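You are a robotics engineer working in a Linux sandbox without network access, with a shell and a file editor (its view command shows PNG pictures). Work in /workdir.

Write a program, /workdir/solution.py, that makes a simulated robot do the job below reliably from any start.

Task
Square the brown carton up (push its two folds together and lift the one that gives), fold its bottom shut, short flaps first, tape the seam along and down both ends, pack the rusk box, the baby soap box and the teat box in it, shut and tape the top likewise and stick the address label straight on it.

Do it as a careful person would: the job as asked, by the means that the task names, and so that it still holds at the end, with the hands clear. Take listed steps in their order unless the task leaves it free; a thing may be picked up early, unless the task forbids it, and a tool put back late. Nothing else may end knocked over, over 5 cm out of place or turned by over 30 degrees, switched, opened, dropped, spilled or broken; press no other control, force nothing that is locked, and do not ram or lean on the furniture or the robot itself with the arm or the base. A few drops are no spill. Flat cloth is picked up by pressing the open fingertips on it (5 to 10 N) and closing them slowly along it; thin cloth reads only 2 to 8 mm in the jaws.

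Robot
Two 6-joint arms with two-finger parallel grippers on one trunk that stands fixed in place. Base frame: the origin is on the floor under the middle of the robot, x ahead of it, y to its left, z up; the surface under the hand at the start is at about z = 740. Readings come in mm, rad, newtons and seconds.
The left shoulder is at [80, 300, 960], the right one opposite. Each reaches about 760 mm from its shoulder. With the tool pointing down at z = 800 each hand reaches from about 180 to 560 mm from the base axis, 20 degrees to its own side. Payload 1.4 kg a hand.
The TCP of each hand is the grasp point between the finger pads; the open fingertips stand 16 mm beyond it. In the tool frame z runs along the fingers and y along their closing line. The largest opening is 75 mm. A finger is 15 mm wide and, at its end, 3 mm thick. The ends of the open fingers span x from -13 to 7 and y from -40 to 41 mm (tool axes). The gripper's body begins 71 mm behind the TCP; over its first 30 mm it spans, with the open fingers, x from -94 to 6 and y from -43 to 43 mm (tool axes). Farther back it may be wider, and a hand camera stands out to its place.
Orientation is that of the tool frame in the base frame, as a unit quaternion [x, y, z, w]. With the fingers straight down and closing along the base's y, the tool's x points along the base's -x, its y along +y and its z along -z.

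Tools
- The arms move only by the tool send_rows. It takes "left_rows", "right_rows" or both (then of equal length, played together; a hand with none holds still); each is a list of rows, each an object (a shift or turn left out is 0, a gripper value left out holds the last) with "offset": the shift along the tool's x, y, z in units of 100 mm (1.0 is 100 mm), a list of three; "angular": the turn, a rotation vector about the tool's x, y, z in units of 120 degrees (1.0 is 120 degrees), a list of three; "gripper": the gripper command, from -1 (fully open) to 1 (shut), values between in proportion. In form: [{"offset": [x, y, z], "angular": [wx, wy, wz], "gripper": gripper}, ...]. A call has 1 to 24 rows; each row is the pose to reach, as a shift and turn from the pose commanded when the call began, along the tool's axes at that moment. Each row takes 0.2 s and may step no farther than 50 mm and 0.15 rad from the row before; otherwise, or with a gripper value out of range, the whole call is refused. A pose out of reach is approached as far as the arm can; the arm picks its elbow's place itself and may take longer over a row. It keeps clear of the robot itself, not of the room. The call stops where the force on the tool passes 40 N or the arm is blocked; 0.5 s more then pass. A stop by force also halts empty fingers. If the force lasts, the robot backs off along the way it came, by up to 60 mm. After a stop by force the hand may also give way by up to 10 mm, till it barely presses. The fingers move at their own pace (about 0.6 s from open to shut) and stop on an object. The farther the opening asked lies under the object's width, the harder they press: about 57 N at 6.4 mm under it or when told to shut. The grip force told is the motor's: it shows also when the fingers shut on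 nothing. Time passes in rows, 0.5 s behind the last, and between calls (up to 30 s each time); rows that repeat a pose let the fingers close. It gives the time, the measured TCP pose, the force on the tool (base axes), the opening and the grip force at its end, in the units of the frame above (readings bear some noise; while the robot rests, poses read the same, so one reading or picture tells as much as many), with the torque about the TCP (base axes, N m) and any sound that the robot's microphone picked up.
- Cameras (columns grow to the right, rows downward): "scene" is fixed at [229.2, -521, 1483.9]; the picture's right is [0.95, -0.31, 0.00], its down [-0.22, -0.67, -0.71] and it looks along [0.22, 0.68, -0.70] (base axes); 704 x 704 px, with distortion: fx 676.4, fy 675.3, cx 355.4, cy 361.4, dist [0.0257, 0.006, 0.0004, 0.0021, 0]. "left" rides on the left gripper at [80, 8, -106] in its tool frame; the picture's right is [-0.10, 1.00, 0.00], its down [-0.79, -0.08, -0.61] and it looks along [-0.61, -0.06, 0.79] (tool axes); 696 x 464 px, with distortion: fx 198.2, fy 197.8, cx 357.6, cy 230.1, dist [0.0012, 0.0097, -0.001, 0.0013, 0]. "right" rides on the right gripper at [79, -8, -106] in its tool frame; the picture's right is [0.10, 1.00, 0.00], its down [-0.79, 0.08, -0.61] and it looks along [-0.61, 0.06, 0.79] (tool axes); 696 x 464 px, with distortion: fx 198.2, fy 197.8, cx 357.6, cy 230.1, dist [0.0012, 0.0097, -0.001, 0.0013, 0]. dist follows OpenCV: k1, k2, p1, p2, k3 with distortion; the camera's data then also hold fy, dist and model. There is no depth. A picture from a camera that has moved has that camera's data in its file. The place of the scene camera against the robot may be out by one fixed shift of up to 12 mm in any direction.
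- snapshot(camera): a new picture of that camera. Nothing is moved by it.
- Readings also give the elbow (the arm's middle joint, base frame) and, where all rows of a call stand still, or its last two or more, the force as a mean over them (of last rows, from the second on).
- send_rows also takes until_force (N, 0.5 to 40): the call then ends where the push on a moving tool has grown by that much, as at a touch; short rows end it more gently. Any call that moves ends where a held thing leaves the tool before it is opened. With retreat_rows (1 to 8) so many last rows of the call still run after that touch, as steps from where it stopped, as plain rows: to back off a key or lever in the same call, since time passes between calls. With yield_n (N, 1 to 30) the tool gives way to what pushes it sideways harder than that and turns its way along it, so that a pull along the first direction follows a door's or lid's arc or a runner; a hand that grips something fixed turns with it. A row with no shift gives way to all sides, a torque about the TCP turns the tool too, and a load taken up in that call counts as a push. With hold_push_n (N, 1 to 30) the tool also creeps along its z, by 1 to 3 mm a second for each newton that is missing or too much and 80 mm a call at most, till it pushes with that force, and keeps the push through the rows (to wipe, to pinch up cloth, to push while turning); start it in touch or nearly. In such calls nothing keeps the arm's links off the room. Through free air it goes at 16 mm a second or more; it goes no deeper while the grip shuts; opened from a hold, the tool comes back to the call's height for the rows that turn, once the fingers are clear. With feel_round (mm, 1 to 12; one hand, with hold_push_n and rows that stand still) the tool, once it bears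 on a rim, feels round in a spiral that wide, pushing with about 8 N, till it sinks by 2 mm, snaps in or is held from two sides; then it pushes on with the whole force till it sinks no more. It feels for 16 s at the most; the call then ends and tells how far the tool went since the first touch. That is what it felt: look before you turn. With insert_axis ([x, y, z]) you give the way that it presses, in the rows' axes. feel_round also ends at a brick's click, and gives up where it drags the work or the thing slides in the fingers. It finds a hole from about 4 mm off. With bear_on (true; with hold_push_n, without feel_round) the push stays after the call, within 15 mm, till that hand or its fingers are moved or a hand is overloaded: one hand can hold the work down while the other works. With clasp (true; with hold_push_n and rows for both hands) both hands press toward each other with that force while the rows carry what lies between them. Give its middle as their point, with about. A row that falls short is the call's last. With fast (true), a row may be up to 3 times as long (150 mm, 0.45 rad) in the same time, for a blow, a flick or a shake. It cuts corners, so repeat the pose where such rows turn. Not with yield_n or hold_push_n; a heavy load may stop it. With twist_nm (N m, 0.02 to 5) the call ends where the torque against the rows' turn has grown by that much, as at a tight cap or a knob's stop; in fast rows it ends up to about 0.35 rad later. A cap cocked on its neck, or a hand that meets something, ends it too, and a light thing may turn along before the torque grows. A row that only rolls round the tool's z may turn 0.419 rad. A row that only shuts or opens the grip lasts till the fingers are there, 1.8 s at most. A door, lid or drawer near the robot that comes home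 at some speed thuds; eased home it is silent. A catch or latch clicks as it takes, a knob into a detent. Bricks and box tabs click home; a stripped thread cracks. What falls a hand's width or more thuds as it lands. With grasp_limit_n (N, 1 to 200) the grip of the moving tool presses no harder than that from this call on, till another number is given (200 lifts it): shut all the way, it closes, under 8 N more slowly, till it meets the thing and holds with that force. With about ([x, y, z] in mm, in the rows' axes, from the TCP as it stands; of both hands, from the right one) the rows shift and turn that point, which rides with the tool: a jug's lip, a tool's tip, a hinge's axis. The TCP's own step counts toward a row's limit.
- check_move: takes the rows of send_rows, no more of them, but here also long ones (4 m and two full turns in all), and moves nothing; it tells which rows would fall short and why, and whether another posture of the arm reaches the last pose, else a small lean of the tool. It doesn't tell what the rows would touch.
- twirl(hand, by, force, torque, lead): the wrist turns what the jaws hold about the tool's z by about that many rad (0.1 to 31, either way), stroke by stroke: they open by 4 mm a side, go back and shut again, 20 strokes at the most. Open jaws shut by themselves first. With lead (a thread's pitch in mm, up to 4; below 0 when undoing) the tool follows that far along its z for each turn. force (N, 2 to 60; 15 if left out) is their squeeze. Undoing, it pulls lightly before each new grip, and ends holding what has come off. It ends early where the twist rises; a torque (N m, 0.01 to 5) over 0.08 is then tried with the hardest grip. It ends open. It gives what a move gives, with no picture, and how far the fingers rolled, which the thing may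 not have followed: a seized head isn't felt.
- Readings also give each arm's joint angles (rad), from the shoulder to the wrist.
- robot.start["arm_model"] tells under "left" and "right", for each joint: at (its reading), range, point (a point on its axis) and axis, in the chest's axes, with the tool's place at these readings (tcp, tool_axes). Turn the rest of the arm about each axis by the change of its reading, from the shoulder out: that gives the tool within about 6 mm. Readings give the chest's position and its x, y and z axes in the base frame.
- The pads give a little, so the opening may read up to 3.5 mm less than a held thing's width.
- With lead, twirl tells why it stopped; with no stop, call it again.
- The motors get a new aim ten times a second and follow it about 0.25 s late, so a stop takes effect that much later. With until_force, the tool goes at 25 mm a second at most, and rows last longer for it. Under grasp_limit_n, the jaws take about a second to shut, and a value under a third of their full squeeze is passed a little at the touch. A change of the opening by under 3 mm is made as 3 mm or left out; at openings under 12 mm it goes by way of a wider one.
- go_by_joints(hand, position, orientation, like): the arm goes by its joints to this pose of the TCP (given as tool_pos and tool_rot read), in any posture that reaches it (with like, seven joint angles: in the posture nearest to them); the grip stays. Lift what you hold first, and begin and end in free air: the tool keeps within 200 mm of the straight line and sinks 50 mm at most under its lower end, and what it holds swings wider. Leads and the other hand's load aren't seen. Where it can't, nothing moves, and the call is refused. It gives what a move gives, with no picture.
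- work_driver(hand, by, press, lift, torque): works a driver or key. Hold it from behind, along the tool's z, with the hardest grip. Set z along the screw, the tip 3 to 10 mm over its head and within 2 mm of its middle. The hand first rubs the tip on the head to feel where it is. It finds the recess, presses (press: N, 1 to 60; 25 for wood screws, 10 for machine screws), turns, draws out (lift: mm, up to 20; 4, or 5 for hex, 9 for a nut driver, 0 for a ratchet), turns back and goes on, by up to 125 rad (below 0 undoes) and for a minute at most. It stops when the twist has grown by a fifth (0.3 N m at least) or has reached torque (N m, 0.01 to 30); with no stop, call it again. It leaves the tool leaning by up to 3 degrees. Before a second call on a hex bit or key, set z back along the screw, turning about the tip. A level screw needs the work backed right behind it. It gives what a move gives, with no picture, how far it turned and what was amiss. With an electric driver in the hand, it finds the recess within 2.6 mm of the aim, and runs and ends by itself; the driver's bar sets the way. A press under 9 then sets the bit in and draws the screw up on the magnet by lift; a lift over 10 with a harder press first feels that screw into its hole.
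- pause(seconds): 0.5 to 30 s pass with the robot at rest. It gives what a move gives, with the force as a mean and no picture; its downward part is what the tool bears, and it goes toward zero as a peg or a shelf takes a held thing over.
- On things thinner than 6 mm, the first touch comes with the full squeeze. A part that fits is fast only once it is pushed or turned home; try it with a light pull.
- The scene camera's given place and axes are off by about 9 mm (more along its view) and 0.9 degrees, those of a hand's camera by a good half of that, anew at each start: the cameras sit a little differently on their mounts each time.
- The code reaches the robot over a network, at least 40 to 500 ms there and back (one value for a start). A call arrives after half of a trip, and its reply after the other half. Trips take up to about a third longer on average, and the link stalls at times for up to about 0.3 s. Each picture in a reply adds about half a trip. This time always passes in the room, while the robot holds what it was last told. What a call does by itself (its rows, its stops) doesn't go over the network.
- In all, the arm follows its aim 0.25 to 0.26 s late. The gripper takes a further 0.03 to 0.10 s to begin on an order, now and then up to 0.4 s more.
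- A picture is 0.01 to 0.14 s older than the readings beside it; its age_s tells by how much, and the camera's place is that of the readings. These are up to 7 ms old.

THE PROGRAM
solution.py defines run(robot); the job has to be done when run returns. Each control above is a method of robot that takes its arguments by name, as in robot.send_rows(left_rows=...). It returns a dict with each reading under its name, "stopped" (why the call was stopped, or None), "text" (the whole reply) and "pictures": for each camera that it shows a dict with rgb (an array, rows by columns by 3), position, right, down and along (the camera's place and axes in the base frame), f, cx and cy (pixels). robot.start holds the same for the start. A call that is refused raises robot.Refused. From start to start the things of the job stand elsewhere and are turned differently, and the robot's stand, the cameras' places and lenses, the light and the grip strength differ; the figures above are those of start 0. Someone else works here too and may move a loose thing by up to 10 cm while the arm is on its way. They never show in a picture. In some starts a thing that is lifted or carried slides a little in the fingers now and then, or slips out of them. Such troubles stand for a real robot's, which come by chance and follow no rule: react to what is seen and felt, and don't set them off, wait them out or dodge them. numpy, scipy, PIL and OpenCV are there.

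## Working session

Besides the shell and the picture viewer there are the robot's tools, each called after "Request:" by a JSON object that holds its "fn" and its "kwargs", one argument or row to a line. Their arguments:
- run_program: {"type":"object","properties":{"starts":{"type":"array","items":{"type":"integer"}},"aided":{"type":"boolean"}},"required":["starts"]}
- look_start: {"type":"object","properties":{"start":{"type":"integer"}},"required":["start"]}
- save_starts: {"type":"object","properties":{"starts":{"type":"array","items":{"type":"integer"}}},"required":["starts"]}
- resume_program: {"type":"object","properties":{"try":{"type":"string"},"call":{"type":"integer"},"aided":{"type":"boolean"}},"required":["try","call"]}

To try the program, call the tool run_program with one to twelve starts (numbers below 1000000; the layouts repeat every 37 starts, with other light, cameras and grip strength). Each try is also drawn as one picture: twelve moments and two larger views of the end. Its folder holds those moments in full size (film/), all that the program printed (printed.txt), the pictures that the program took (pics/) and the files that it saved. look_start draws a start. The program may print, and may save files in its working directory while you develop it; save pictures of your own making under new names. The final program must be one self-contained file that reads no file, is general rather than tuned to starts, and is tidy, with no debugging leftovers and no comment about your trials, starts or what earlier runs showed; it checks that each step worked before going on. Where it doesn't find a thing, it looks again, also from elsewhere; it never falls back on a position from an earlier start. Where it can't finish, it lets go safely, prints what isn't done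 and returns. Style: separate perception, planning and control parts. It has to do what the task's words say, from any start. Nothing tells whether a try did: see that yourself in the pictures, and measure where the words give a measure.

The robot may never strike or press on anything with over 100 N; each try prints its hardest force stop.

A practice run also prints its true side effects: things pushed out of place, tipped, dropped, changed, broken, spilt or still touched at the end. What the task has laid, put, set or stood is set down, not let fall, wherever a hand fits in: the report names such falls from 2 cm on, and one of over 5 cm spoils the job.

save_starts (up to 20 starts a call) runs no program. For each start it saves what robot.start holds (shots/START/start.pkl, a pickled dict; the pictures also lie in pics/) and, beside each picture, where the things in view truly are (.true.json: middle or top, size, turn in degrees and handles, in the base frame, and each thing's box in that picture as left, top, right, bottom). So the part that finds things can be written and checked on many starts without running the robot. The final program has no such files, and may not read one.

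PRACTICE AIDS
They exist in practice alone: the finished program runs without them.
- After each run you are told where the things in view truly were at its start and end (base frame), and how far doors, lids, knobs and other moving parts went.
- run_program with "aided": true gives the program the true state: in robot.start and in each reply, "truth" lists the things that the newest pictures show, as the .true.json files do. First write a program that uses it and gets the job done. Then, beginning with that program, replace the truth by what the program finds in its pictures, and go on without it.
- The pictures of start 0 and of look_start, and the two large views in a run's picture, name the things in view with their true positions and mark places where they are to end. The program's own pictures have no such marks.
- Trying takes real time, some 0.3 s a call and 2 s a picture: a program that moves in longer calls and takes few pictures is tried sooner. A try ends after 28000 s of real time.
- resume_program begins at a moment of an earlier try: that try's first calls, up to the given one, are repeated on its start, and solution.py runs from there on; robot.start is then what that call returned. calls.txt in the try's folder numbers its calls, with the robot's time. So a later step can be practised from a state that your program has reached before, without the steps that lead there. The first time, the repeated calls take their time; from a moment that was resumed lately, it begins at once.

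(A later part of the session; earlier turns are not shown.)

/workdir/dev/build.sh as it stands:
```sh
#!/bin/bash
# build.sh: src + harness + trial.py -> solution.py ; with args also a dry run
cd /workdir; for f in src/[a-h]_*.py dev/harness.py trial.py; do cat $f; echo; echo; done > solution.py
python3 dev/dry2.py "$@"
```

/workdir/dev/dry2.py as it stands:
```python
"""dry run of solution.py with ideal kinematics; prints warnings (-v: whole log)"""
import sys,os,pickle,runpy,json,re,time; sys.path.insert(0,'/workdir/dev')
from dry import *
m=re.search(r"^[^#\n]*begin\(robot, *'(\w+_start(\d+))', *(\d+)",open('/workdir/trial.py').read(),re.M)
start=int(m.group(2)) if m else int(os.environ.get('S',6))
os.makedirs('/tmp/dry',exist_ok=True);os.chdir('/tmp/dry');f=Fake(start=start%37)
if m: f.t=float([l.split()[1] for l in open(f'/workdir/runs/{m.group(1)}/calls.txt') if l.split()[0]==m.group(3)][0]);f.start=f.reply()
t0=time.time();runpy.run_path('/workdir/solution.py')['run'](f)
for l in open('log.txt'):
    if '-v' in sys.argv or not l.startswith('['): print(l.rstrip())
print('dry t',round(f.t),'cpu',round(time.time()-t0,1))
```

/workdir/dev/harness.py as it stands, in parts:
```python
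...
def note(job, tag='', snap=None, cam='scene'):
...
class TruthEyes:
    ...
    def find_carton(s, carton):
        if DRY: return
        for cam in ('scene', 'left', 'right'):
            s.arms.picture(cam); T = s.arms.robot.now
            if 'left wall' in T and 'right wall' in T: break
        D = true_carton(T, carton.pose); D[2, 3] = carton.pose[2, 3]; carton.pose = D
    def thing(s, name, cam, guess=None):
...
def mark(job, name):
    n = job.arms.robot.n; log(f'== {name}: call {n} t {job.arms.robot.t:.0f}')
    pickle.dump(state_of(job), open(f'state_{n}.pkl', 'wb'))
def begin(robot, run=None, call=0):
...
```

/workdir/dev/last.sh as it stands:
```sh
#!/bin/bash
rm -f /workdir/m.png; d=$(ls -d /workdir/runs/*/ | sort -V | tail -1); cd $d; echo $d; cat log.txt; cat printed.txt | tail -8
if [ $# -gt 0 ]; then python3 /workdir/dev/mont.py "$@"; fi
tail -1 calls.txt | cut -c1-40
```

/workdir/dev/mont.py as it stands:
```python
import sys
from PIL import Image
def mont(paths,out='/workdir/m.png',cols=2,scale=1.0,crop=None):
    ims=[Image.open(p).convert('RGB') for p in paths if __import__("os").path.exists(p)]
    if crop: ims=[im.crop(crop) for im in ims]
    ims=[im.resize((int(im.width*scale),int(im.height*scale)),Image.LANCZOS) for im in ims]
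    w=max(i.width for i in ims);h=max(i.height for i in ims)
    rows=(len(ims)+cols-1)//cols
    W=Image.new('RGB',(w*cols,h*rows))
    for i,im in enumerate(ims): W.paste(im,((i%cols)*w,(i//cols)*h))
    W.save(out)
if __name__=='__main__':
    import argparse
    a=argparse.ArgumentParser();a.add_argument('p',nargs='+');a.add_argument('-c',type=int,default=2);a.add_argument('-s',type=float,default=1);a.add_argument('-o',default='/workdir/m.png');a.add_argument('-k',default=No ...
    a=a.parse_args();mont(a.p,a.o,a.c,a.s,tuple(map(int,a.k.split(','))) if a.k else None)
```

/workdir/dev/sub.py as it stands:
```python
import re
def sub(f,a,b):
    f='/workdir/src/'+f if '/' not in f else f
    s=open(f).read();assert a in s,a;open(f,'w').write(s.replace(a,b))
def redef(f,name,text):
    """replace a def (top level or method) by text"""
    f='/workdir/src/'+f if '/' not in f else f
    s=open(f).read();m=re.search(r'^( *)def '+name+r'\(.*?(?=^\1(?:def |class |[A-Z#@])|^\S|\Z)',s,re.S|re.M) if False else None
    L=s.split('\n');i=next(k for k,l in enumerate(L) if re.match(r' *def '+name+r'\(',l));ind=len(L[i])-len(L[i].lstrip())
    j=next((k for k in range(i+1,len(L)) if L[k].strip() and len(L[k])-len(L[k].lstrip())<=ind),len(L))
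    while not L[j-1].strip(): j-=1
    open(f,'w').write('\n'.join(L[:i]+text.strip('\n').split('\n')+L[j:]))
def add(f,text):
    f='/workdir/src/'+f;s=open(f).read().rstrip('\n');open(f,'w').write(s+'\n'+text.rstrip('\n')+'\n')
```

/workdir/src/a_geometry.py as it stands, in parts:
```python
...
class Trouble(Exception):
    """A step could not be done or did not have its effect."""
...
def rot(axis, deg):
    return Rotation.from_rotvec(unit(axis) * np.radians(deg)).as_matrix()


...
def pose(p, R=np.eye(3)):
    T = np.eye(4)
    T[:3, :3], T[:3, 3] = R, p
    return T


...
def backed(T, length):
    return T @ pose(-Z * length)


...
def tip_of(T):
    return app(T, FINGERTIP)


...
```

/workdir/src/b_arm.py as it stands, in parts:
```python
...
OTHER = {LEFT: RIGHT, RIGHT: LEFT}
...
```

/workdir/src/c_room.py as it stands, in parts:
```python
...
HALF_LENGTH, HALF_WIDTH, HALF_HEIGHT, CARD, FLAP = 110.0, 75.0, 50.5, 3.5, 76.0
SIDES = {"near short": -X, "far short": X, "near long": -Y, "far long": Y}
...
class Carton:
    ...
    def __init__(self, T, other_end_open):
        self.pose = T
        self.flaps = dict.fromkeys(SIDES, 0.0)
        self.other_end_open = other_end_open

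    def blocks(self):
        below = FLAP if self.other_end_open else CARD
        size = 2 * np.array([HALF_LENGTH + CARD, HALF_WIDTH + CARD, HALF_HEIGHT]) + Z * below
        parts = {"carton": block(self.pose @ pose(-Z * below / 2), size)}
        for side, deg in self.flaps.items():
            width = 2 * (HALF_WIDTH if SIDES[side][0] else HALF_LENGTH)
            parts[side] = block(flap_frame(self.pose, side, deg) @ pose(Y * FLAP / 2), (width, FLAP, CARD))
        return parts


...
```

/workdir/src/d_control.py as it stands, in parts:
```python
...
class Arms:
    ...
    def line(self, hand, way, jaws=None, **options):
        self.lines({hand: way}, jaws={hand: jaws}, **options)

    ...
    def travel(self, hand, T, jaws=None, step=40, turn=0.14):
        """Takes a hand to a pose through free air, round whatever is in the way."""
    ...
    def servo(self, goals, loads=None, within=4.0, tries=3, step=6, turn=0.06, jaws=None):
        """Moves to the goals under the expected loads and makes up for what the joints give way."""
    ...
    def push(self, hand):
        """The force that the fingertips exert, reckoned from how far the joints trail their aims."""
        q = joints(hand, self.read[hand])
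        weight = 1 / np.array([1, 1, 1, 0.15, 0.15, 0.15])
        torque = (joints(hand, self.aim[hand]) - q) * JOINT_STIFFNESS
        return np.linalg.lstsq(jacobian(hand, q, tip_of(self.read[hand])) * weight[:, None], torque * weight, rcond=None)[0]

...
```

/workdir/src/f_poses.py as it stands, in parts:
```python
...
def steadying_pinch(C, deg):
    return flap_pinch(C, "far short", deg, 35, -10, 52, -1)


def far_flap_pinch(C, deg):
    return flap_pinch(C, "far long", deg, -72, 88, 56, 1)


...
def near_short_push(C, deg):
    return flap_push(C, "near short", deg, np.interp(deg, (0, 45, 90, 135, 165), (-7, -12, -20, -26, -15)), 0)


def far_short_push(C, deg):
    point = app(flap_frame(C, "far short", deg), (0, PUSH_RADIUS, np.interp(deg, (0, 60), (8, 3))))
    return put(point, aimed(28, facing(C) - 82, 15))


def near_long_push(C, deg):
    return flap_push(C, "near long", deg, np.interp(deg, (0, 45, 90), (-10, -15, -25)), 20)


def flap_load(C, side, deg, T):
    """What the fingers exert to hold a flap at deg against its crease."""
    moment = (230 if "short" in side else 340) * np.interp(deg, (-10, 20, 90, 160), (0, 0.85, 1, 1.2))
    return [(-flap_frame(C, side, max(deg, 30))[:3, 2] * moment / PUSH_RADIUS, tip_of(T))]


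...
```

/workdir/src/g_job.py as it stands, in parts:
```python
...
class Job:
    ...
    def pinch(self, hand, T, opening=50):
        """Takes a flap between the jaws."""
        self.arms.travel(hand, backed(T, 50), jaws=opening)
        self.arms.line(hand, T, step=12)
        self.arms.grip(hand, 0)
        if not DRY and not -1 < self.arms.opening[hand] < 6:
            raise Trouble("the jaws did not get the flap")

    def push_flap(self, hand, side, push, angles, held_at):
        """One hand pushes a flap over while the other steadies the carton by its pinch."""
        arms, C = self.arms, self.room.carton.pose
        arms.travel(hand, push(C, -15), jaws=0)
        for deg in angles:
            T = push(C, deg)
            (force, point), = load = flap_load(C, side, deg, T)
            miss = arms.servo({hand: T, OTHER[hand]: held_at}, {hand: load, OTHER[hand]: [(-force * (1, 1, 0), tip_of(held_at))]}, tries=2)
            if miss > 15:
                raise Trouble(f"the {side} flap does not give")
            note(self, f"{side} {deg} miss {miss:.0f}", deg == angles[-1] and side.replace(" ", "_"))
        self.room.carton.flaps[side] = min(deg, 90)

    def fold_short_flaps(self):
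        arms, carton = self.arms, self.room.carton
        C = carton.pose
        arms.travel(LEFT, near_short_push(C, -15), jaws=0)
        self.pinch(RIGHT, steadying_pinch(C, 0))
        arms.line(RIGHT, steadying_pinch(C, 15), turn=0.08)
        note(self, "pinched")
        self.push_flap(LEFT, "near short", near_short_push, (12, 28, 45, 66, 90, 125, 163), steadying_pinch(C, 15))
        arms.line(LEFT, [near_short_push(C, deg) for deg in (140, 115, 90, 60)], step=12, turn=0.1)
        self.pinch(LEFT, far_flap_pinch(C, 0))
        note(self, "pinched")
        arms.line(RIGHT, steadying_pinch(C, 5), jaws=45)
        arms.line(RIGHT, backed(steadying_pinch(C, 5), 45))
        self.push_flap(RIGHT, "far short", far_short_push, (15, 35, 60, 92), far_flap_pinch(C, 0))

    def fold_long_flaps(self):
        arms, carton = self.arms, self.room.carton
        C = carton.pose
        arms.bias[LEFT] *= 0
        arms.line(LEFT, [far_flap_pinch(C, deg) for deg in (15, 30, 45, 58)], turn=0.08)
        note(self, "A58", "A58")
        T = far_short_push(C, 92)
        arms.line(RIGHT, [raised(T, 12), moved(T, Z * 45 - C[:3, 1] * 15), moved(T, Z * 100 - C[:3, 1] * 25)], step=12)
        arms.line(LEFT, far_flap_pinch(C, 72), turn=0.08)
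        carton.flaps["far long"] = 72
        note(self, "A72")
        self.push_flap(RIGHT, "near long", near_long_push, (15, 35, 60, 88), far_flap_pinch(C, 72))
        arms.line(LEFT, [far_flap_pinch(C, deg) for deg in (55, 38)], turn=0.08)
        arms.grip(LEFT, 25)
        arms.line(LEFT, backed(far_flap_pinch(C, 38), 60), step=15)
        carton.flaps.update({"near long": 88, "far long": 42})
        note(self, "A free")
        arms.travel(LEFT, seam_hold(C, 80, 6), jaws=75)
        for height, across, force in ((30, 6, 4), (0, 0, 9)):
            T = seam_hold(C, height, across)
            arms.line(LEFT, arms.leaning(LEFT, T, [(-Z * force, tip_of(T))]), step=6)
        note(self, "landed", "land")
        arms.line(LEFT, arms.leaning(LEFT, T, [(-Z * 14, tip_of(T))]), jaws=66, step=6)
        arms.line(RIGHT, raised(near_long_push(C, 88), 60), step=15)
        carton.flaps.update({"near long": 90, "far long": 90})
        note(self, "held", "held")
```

```bash
cd /workdir
cat > /tmp/e.py <<'E'
import sys; sys.path.insert(0,'/workdir/dev')
from sub import *
sub('c_room.py','''        self.flaps = dict.fromkeys(SIDES, 0.0)
''','''        self.skew = 0.0         # how far the short walls are turned clockwise from square
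        self.flaps = dict.fromkeys(SIDES, 0.0)
''')
sub('c_room.py','''    def blocks(self):
        below''','''    def squared_about(self, side):
        """The pose of a square carton that shares this short wall."""
        wall = SIDES[side] * (HALF_LENGTH + CARD / 2)
        return self.pose @ pose(wall, rot(Z, -self.skew)) @ pose(-wall)

    def blocks(self):
        below''')
redef('g_job.py','push_flap','''
    def push_flap(self, hand, side, push, angles, held_at):
        """One hand pushes a flap over while the other steadies the carton by its pinch."""
        arms, C = self.arms, self.room.carton.pose
        for deg in angles:
            T = push(C, deg)
            (force, _), = load = flap_load(C, side, deg, T)
            miss = arms.servo({hand: T, OTHER[hand]: held_at}, {hand: load, OTHER[hand]: [(-force * (1, 1, 0), tip_of(held_at))]}, tries=2)
            note(self, f"{side} {deg} miss {miss:.0f}", deg == angles[-1] and side.replace(" ", "_"))
            if miss > 15:
                raise Trouble(f"the {side} flap does not give")
        self.room.carton.flaps[side] = min(deg, 90)
''')
redef('g_job.py','fold_short_flaps','''
    def fold_short_flaps(self):
        arms, carton = self.arms, self.room.carton
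        C, far_end = carton.squared_about("near short"), carton.squared_about("far short")
        arms.travel(LEFT, near_short_push(C, -15), jaws=0)
        self.pinch(RIGHT, steadying_pinch(far_end, 0))
        arms.line(RIGHT, steadying_pinch(far_end, 10), turn=0.08)
        carton.pose, carton.skew = C, 0.0
        note(self, "pinched")
        self.push_flap(LEFT, "near short", near_short_push, (16,), steadying_pinch(far_end, 10))
        self.push_flap(LEFT, "near short", near_short_push, (18, 40, 65, 90, 125, 163), steadying_pinch(C, 10))
        arms.line(LEFT, [near_short_push(C, deg) for deg in (140, 115, 90, 60)], step=12, turn=0.1)
        self.pinch(LEFT, far_flap_pinch(C, 0))
        note(self, "pinched")
        arms.line(RIGHT, steadying_pinch(C, 3), jaws=45)
        arms.line(RIGHT, backed(steadying_pinch(C, 3), 45))
        arms.travel(RIGHT, far_short_push(C, -15), jaws=0)
        self.push_flap(RIGHT, "far short", far_short_push, (15, 35, 60, 92), far_flap_pinch(C, 0))
''')
sub('g_job.py','''        self.push_flap(RIGHT, "near long"''','''        arms.travel(RIGHT, near_long_push(C, -15))
        self.push_flap(RIGHT, "near long"''')
sub('/workdir/dev/harness.py',"D[2, 3] = carton.pose[2, 3]; carton.pose = D","D[2, 3] = carton.pose[2, 3]; carton.pose = D; carton.skew = (90 - T['left wall']['now']) * (1 if carton.other_end_open else -1)")
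sub('/workdir/dev/mont.py',"    w=max(","    if not ims: return\n    w=max(")
sub('/workdir/dev/last.sh',"then python3","then set -- $(eval echo \"$@\"); python3")
E
python3 /tmp/e.py
cat > trial.py <<'E'
def trial(robot):
    job = begin(robot, '044_start6', 88); arms = job.arms; job.room.carton.skew = 8.7
    job.fold_short_flaps(); mark(job, 'short')
    job.fold_long_flaps(); mark(job, 'long')
E
dev/build.sh | grep "arm\|rror\|rouble"
```

```text
  ! fold_long_flaps:640 m0.86 {'l:far long': -1, 'l:other arm': 6}
  ! fold_long_flaps:640 m1.01 {'l:carton': -15, 'l:near short': -1, 'l:near long': -1, 'l:far long': -2, 'l:other arm': 6}
```

Request:
{"fn": "resume_program", "kwargs": {
  "try": "044_start6",
  "call": 88,
  "aided": true
}}

```text
start 6: the program ran to its end; ended at 175 s after 13 calls; force stops 0; side effects: carton left bottom is still touched; carton right bottom is still touched; picture: runs/049_start6/film.png
truly, at the start (base frame, mm): brown carton middle [386.0, -45.0, 742.0], turned -90.0 degrees; rusk box middle [286.0, 178.0, 760.0], turned -86.0 degrees; brown carton inside top [341.0, -45.0, 818.0], turned -90.0 degrees; baby soap box middle [391.0, 177.0, 756.0], turned -88.0 degrees; teat box middle [388.0, 361.0, 760.0], turned -171.0 degrees; address label middle [520.0, 190.0, 815.0], turned -90.0 degrees; brown carton left bottom flap middle [301.0, -10.0, 748.0], turned to 0.0 degrees (shut 90.0, open 0.0); brown carton front bottom flap middle [297.0, -45.0, 742.0], turned to 0.0 degrees (shut 90.0, open 0.0); brown carton left wall middle [386.0, -10.0, 748.0], turned to 2.0 degrees (shut 90.0, open 0.0); brown carton back bottom flap middle [297.0, -195.0, 751.0], turned to 0.0 degrees (shut 90.0, open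 0.0); brown carton back wall middle [386.0, -195.0, 751.0], turned to 178.0 degrees (shut 90.0, open 0.0); brown carton left top flap middle [471.0, -10.0, 748.0], turned to 0.0 degrees (shut 90.0, open 0.0); brown carton right bottom flap middle [301.0, -230.0, 744.0], turned to -0.0 degrees (shut 90.0, open 0.0); brown carton front top flap middle [475.0, -45.0, 742.0], turned to 0.0 degrees (shut 90.0, open 0.0); brown carton right wall middle [386.0, -230.0, 744.0], turned to 2.0 degrees (shut 90.0, open 0.0); label feeder middle [546.0, 190.0, 777.0], turned -90.0 degrees
truly, at the end (base frame, mm): brown carton middle [379.0, -116.0, 867.0], turned -54.0 degrees; rusk box middle [286.0, 178.0, 760.0], turned -86.0 degrees; brown carton inside top [441.0, -71.0, 911.0], turned -54.0 degrees; baby soap box middle [391.0, 177.0, 756.0], turned -88.0 degrees; brown carton left bottom flap middle [389.0, 1.0, 943.0], turned to 38.4 degrees (shut 90.0, open 0.0); brown carton right bottom flap middle [502.0, -154.0, 951.0], turned to 13.0 degrees (shut 90.0, open 0.0); brown carton left wall middle [375.0, 20.0, 867.0], turned to 90.5 degrees (shut 90.0, open 0.0); brown carton right wall middle [507.0, -161.0, 867.0], turned to 90.5 degrees (shut 90.0, open 0.0); brown carton front bottom flap middle [379.0, -117.0, 956.0], turned to -1.4 degrees (shut 90.0, open 0.0); brown carton back bottom flap middle [510.0, -19.0, 954.0], turned to -14.6 degrees (shut 90.0, open 0.0); brown carton back wall middle [503.0, -24.0, 866.0], turned to 89.5 degrees (shut 90.0, open 0.0); brown carton left top flap middle [375.0, 19.0, 782.0], turned to 1.1 degrees (shut 90.0, open 0.0); brown carton right top flap middle [507.0, -161.0, 782.0], turned to -0.0 degrees (shut 90.0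, open 0.0); brown carton front top flap middle [380.0, -116.0, 778.0], turned to 0.9 degrees (shut 90.0, open 0.0); brown carton back top flap middle [502.0, -25.0, 778.0], turned to 1.3 degrees (shut 90.0, open 0.0); carton leaflet middle [736.0, -66.0, 873.0], turned -88.0 degrees
truly, parts that move: brown carton left bottom flap turns from 90 (shut) to 0 (open) degrees: 0 at the start, 0 to 38.4 on the way, 38.4 at the end; brown carton front bottom flap turns from 90 (shut) to 0 (open) degrees: 0 at the start, -1.4 to 0 on the way, -1.4 at the end; brown carton left wall turns from 90 (shut) to 0 (open) degrees: 2 at the start, 2 to 90.6 on the way, 90.5 at the end; brown carton back bottom flap turns from 90 (shut) to 0 (open) degrees: 0 at the start, -14.6 to 0 on the way, -14.6 at the end; brown carton back wall turns from 90 (shut) to 0 (open) degrees: 178 at the start, 89.4 to 178 on the way, 89.5 at the end; brown carton left top flap turns from 90 (shut) to 0 (open) degrees: 0 at the start, 0 to 1.1 on the way, 1.1 at the end; brown carton right bottom flap turns from 90 (shut) to 0 (open) degrees: -0 at the start, -0.6 to 13 on the way, 13 at the end; brown carton front top flap turns from 90 (shut) to 0 (open) degrees: 0 at the start, 0 to 7.5 on the way, 0.9 at the end
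```

```bash
cd /workdir; dev/last.sh near_short.png far_short.png A58.png near_long.png land.png held.png 'film/11*.png' -c 4 -s 0.8 -k 280,130,620,480
```

```text
/workdir/runs/049_start6/
[162] pinched Re[-1,2,2]F[2,0,-3] w0.0 w2.6 bb=-15 lw=81 rb=9 d[-2,20,0] 7.7deg t90
[164] near short 16 miss 3 Le[-9,10,1]F[2,-2,-2] Re[5,-4,4]F[0,2,-2] bb=-15 lb=13 lw=81 rb=10 d[0,19,1] 8.7deg t90
[168] near short 18 miss 4 Le[-7,8,1]F[2,-2,-2] Re[14,2,8]F[-3,0,-1] bb=-15 ft=7 lb=16 lw=89 rb=10 d[3,6,2] -0.3deg t89
[172] near short 40 miss 5 Le[-13,16,-1]F[2,-4,-1] Re[16,2,10]F[-3,1,-2] bb=-15 ft=7 lb=30 lw=89 rb=10 d[6,4,0] -0.3deg t89
[175] near short 65 miss 15 Le[-26,32,-5]F[5,-7,-3] Re[21,-9,10]F[-5,4,-1] bb=-15 lb=38 lw=90 rb=13 d[18,2,0] -2.3deg t90
Traceback (most recent call last):
  File "solution.py", line 750, in run
  File "solution.py", line 756, in trial
  File "solution.py", line 610, in fold_short_flaps
  File "solution.py", line 598, in push_flap
<run_path>.Trouble: the near short flap does not give

101 174.8 s send_rows
```

```bash
cd /workdir; ls; wc -l src/*.py dev/*.py; cat dev/build.sh; cat trial.py
```

```text
dev
m.png
m1.png
m2.png
pics
runs
shots
solution.py
src
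start0
trial.py
  116 src/a_geometry.py
  101 src/b_arm.py
  119 src/c_room.py
  115 src/d_control.py
   97 src/f_poses.py
   87 src/g_job.py
  184 dev/bot.py
   41 dev/dry.py
   11 dev/dry2.py
  104 dev/harness.py
   72 dev/kin.py
   16 dev/mont.py
   75 dev/steps.py
   14 dev/sub.py
   29 dev/vis.py
   49 dev/world.py
 1230 total
#!/bin/bash
# build.sh: src + harness + trial.py -> solution.py ; with args also a dry run
cd /workdir; for f in src/[a-h]_*.py dev/harness.py trial.py; do cat $f; echo; echo; done > solution.py
python3 dev/dry2.py "$@"
def trial(robot):
    job = begin(robot, '044_start6', 88); arms = job.arms; job.room.carton.skew = 8.7
    job.fold_short_flaps(); mark(job, 'short')
    job.fold_long_flaps(); mark(job, 'long')
```

```bash
cd /workdir; cat src/a_geometry.py src/b_arm.py src/c_room.py
```

```text
"""Sets up, packs, tapes and labels a carton with two arms.

The parts, in order: geometry, arm model, room model and path planning,
control, perception, the steps of the job.  Lengths are in mm, forces in N
and angles in degrees, but joint angles in rad.  Poses are 4 x 4 matrices.
"""
import cv2
import numpy as np
from scipy.spatial.distance import cdist
from scipy.spatial.transform import Rotation


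class Trouble(Exception):
    """A step could not be done or did not have its effect."""


# ---------------------------------------------------------------- geometry

X, Y, Z = np.eye(3)
FINGERTIP = np.array([0.0, 0.0, 16.0])


def unit(v):
    v = np.asarray(v, float)
    return v / np.linalg.norm(v, axis=-1, keepdims=True)


def sind(deg):
    return np.sin(np.radians(deg))


def cosd(deg):
    return np.cos(np.radians(deg))


def wrap(deg, period=360):
    return (deg + period / 2) % period - period / 2


def heading(v):
    return np.degrees(np.arctan2(v[1], v[0]))


def toward(deg):
    return np.array([cosd(deg), sind(deg), 0.0])


def rot(axis, deg):
    return Rotation.from_rotvec(unit(axis) * np.radians(deg)).as_matrix()


def rotvec(R):
    return Rotation.from_matrix(R).as_rotvec()


def frame(z, x):
    """The rotation with this z axis and its x axis as near to x as can be."""
    z = unit(z)
    x = unit(np.asarray(x, float) - np.dot(x, z) * z)
    return np.column_stack([x, np.cross(z, x), z])


def pose(p, R=np.eye(3)):
    T = np.eye(4)
    T[:3, :3], T[:3, 3] = R, p
    return T


def inv(T):
    return pose(-T[:3, :3].T @ T[:3, 3], T[:3, :3].T)


def app(T, p):
    return np.asarray(p, float) @ T[:3, :3].T + T[:3, 3]


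def moved(T, shift):
    return pose(shift) @ T


def raised(T, height):
    return moved(T, Z * height)


def backed(T, length):
    return T @ pose(-Z * length)


def between(A, B, f):
    turn = Rotation.from_rotvec(rotvec(A[:3, :3].T @ B[:3, :3]) * f).as_matrix()
    return pose(A[:3, 3] + f * (B[:3, 3] - A[:3, 3]), A[:3, :3] @ turn)


def gap(A, B):
    """How far two poses lie apart, in mm and rad."""
    return np.linalg.norm(A[:3, 3] - B[:3, 3]), np.linalg.norm(rotvec(A[:3, :3].T @ B[:3, :3]))


def put(point, R, at=FINGERTIP):
    """The tool pose with rotation R that brings the tool's point 'at' to 'point'."""
    return pose(np.asarray(point, float) - R @ np.asarray(at, float), R)


def tip_of(T):
    return app(T, FINGERTIP)


def down(yaw=0.0):
    """Fingers straight down, the hand camera on the side opposite to yaw."""
    return frame(-Z, -toward(yaw))


def aimed(tilt, yaw, roll=0.0):
    """Fingers tilted from straight down toward yaw, then rolled about themselves."""
    z = -Z * cosd(tilt) + toward(yaw) * sind(tilt)
    return rot(z, roll) @ frame(z, -toward(yaw) * cosd(tilt) - Z * sind(tilt))
# --------------------------------------------------------------- arm model

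HANDS = LEFT, RIGHT = "left", "right"
SIDE = {LEFT: 1, RIGHT: -1}
OTHER = {LEFT: RIGHT, RIGHT: LEFT}
UPPER_ARM, FOREARM, WRIST, HAND, HAND_OFFSET, SHOULDER_OFFSET = 264.0, 252.2, 74.0, 166.3, 44.0, 20.0
ELBOW_BEND = 0.2404
JOINT_LOW = np.array([-2.583, -1.536, ELBOW_BEND, -1.536, 0.035, -2.059])
JOINT_HIGH = np.array([3.019, 2.059, 3.054, 1.536, 3.107, 2.059])
JOINT_STIFFNESS = np.array([300, 300, 300, 14, 14.5, 12.0])     # N m per rad


def arm_base(hand):
    return np.array([60.0, 300.0 * SIDE[hand], 960.0])


def joints(hand, T):
    """Joint angles for a tool pose; beyond the reach the elbow reads under its limit."""
    side, x, z = SIDE[hand], T[:3, 0], T[:3, 2]
    wrist = T[:3, 3] - HAND * z - HAND_OFFSET * x - arm_base(hand)
    azimuth = np.arctan2(wrist[1], wrist[0])
    out = np.array([np.cos(azimuth), np.sin(azimuth), 0.0])
    across = np.array([-out[1], out[0], 0.0])
    pitch = (np.arctan2(z @ out, z[2]) + 1.07) % (2 * np.pi) - 1.07
    link = np.sin(pitch) * out + np.cos(pitch) * Z
    span = wrist - WRIST * link - SHOULDER_OFFSET * out
    length = np.linalg.norm(span)
    elbow = np.arccos(np.clip((length ** 2 - UPPER_ARM ** 2 - FOREARM ** 2) / (2 * UPPER_ARM * FOREARM), -1, 1))
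    shoulder = np.arctan2(span @ out, span[2]) - np.arctan2(FOREARM * np.sin(elbow), UPPER_ARM + FOREARM * np.cos(elbow))
    elbow += ELBOW_BEND - max(0.0, length - UPPER_ARM - FOREARM) / 100
    x0 = np.cross(across, link)
    roll = np.arctan2(x @ np.cross(z, x0), x @ x0)
    return np.array([-side * azimuth, shoulder, elbow, pitch - shoulder - elbow,
                     np.pi / 2 + side * np.arcsin(np.clip(z @ across, -1, 1)), -side * roll])


def chain(hand, q):
    """Tool poses, joint axes and points on these axes for rows of joint angles."""
    q, side = np.asarray(q, float)[..., None], SIDE[hand]
    azimuth, yaw, roll = -side * q[..., 0, :], side * (q[..., 4, :] - np.pi / 2), -side * q[..., 5, :]
    out = np.cos(azimuth) * X + np.sin(azimuth) * Y
    across = np.cos(azimuth) * Y - np.sin(azimuth) * X
    upper, fore, link = (np.sin(a) * out + np.cos(a) * Z for a in (
        q[..., 1, :], q[..., 1, :] + q[..., 2, :] - ELBOW_BEND, q[..., 1:4, :].sum(-2)))
    base = arm_base(hand) + 0 * out
    shoulder = base + SHOULDER_OFFSET * out
    elbow = shoulder + UPPER_ARM * upper
    wrist = elbow + FOREARM * fore
    hub = wrist + WRIST * link
    z = np.cos(yaw) * link + np.sin(yaw) * across
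    x0 = np.cross(across, link)
    x = np.cos(roll) * x0 + np.sin(roll) * np.cross(z, x0)
    T = np.zeros(out.shape[:-1] + (4, 4))
    T[..., :3, :] = np.stack([x, np.cross(z, x), z, hub + HAND * z + HAND_OFFSET * x], -1)
    T[..., 3, 3] = 1
    axes = np.stack([0 * out - side * Z, across, across, across, -side * x0, -side * z], -2)
    return T, axes, np.stack([base, shoulder, elbow, wrist, hub, hub], -2)


def tool_pose(hand, q):
    return chain(hand, q)[0]


def leeway(hand, T):
    """The least room (rad) that a joint has left in this pose; below 0 it is out of reach."""
    q = joints(hand, T)
    return min((q - JOINT_LOW).min(), (JOINT_HIGH - q).min())


def jacobian(hand, q, point):
    """Metres that a point of the tool moves for each rad of each joint (6 x 3)."""
    _, axes, points = chain(hand, q)
    return np.cross(axes, np.asarray(point, float) - points) / 1000


def wind_up(hand, q, loads):
    """How far the joints' aims must lie beyond q for the tool to exert loads [(force, point)]."""
    return sum((jacobian(hand, q, p) @ np.asarray(f, float) for f, p in loads), np.zeros(6)) / JOINT_STIFFNESS


def hand_balls(opening):
    """The hand as rows of x, y, z and radius in the tool frame."""
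    balls = []
    for z, thick, x0 in ((15, 1.5, -8), (5, 3.5, -13), (-10, 6.5, -20), (-25, 12, -33), (-40, 18, -52), (-55, 24, -78)):
        for x in np.linspace(x0, 7, 2 if z > -20 else 4):
            balls += [(x, side * (opening / 2 + y), z, 0) for side in (-1, 1) for y in (0, thick)]
    balls += [(x, y, z, 0) for z in (-71, -101) for x in np.linspace(-94, 6, 5) for y in np.linspace(-50, 50, 5)]
    balls += [(-44, 0, z, 35) for z in (-120, -145, -170)] + [(x, 0, x / 6 - 125, 6) for x in (10, 35, 60)]
    return np.array(balls + [(-95, 0, -166, 33), (84, 0, -112, 20)], float)


def arm_balls(hand, q, tool_balls):
    """Centres (rows of q x balls x 3) and radii of the balls that cover a hand and its arm."""
    T, _, points = chain(hand, np.atleast_2d(q))
    centres = [tool_balls[:, :3] @ T[:, :3, :3].transpose(0, 2, 1) + T[:, None, :3, 3]]
    radii = [tool_balls[:, 3]]
    for joint, radius, parts in ((1, 45, np.linspace(0.4, 1, 5)), (2, 40, np.linspace(0, 1, 8)), (3, 40, np.linspace(0, 1, 3))):
        a, b = points[:, None, joint], points[:, None, joint + 1]
        centres.append(a + (b - a) * parts[:, None])
        radii.append(np.full(len(parts), radius))
    return np.concatenate(centres, 1), np.concatenate(radii)
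# -------------------------------------------- room model and path planning

TABLE = 740.0
HALF_LENGTH, HALF_WIDTH, HALF_HEIGHT, CARD, FLAP = 110.0, 75.0, 50.5, 3.5, 76.0
SIDES = {"near short": -X, "far short": X, "near long": -Y, "far long": Y}


def block(T, size):
    return T, np.asarray(size, float) / 2


def flap_frame(C, side, deg, end=1):
    """A flap's frame: x along its hinge, y to its free edge, z out of its outer face."""
    n = SIDES[side]
    half, inset = (HALF_LENGTH, CARD) if n[0] else (HALF_WIDTH, 0)
    y, z = end * Z * cosd(deg) - n * sind(deg), n * cosd(deg) + end * Z * sind(deg)
    return C @ pose(n * (half + CARD / 2) + Z * end * (HALF_HEIGHT - inset), frame(z, np.cross(y, z)))


class Carton:
    """The erected carton: x along its length, z out of the end that is being worked on."""

    def __init__(self, T, other_end_open):
        self.pose = T
        self.skew = 0.0         # how far the short walls are turned clockwise from square
        self.flaps = dict.fromkeys(SIDES, 0.0)
        self.other_end_open = other_end_open

    def squared_about(self, side):
        """The pose of a square carton that shares this short wall."""
        wall = SIDES[side] * (HALF_LENGTH + CARD / 2)
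        return self.pose @ pose(wall, rot(Z, -self.skew)) @ pose(-wall)

    def blocks(self):
        below = FLAP if self.other_end_open else CARD
        size = 2 * np.array([HALF_LENGTH + CARD, HALF_WIDTH + CARD, HALF_HEIGHT]) + Z * below
        parts = {"carton": block(self.pose @ pose(-Z * below / 2), size)}
        for side, deg in self.flaps.items():
            width = 2 * (HALF_WIDTH if SIDES[side][0] else HALF_LENGTH)
            parts[side] = block(flap_frame(self.pose, side, deg) @ pose(Y * FLAP / 2), (width, FLAP, CARD))
        return parts


class Room:
    """What stands in the arms' way, as blocks (pose, half size) by name."""

    def __init__(self):
        self.things = {"table": block(pose((500, 0, TABLE - 50)), (2000, 2000, 100)),
                       "stand": block(pose((0, 0, 820)), (260, 800, 160))}
        self.carton = None

    def blocks(self):
        return {**self.things, **(self.carton.blocks() if self.carton else {})}


class Clearance:
    """Distances of one arm, with what it holds, from each block and from the other arm."""

    def __init__(self, hand, tool_balls, blocks, other_arm):
        self.hand, self.tool_balls, self.other_arm = hand, tool_balls, other_arm
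        self.names = [*blocks, "other arm"]
        frames = np.array([inv(T) for T, _ in blocks.values()], np.float32)
        self.axes = frames[:, :3, :3].reshape(-1, 3).T
        self.origins = frames[:, :3, 3].ravel()
        self.halves = np.array([half for _, half in blocks.values()], np.float32).ravel()

    def __call__(self, q):
        centres, radii = arm_balls(self.hand, q, self.tool_balls)
        flat = centres.reshape(-1, 3)
        beyond = np.abs(flat.astype(np.float32) @ self.axes + self.origins) - self.halves
        a, b, c = beyond[:, 0::3], beyond[:, 1::3], beyond[:, 2::3]
        inside = np.minimum(np.maximum(np.maximum(a, b), c), 0)
        to_blocks = np.sqrt(np.maximum(a, 0) ** 2 + np.maximum(b, 0) ** 2 + np.maximum(c, 0) ** 2) + inside
        to_arm = (cdist(flat, self.other_arm[0][0]) - self.other_arm[1]).min(1) - 10
        return (np.c_[to_blocks, to_arm].reshape(len(centres), len(radii), -1) - radii[:, None]).min(1)


JOINT_WEIGHT = np.array([450, 450, 380, 240, 180, 110.0])       # mm of motion per rad


def plan_path(clearance, start, goal, keep=22.0, tries=500):
    """Joint waypoints from start to goal that keep 'keep' mm from everything, less near the ends."""
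    ends = np.array([start, goal])
    at_ends = clearance(ends) - 1.5

    def length(a, b):
        return np.linalg.norm((a - b) * JOINT_WEIGHT, axis=-1)

    def free(a, b):
        line = np.linspace(a, b, int(length(a, b) / 18) + 2)
        need = np.minimum(keep, (at_ends[:, None] + 0.12 * length(line, ends[:, None])[..., None]).min(0))
        return all((clearance(line[i::4]) >= need[i::4]).all() for i in range(min(4, len(line))))

    if free(start, goal):
        return [start, goal]
    random = np.random.default_rng(0)
    trees = [[[start]], [[goal]]]
    for i in range(tries):
        grown, met = trees[i % 2], trees[1 - i % 2]
        aim = start + (goal - start) * random.random() + random.normal(size=6) * (60 + i / 2) / JOINT_WEIGHT
        aim = np.clip(aim, JOINT_LOW + 0.12, JOINT_HIGH - 0.08)
        branch = min(grown, key=lambda path: length(path[-1], aim))
        step = branch[-1] + (aim - branch[-1]) * min(1, random.uniform(40, 200) / length(branch[-1], aim))
        if not free(branch[-1], step):
            continue
        grown.append(branch + [step])
        nearest = min(met, key=lambda path: length(path[-1], step))
        if free(step, nearest[-1]):
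            path = grown[-1] + nearest[::-1]
            return shortened(path[::-1] if i % 2 else path, free)
    raise Trouble(f"no free way for the {clearance.hand} arm")


def shortened(path, free):
    kept, i = [path[0]], 0
    while i < len(path) - 1:
        i = next(j for j in range(len(path) - 1, i, -1) if j == i + 1 or free(path[i], path[j]))
        kept.append(path[i])
    return kept
```

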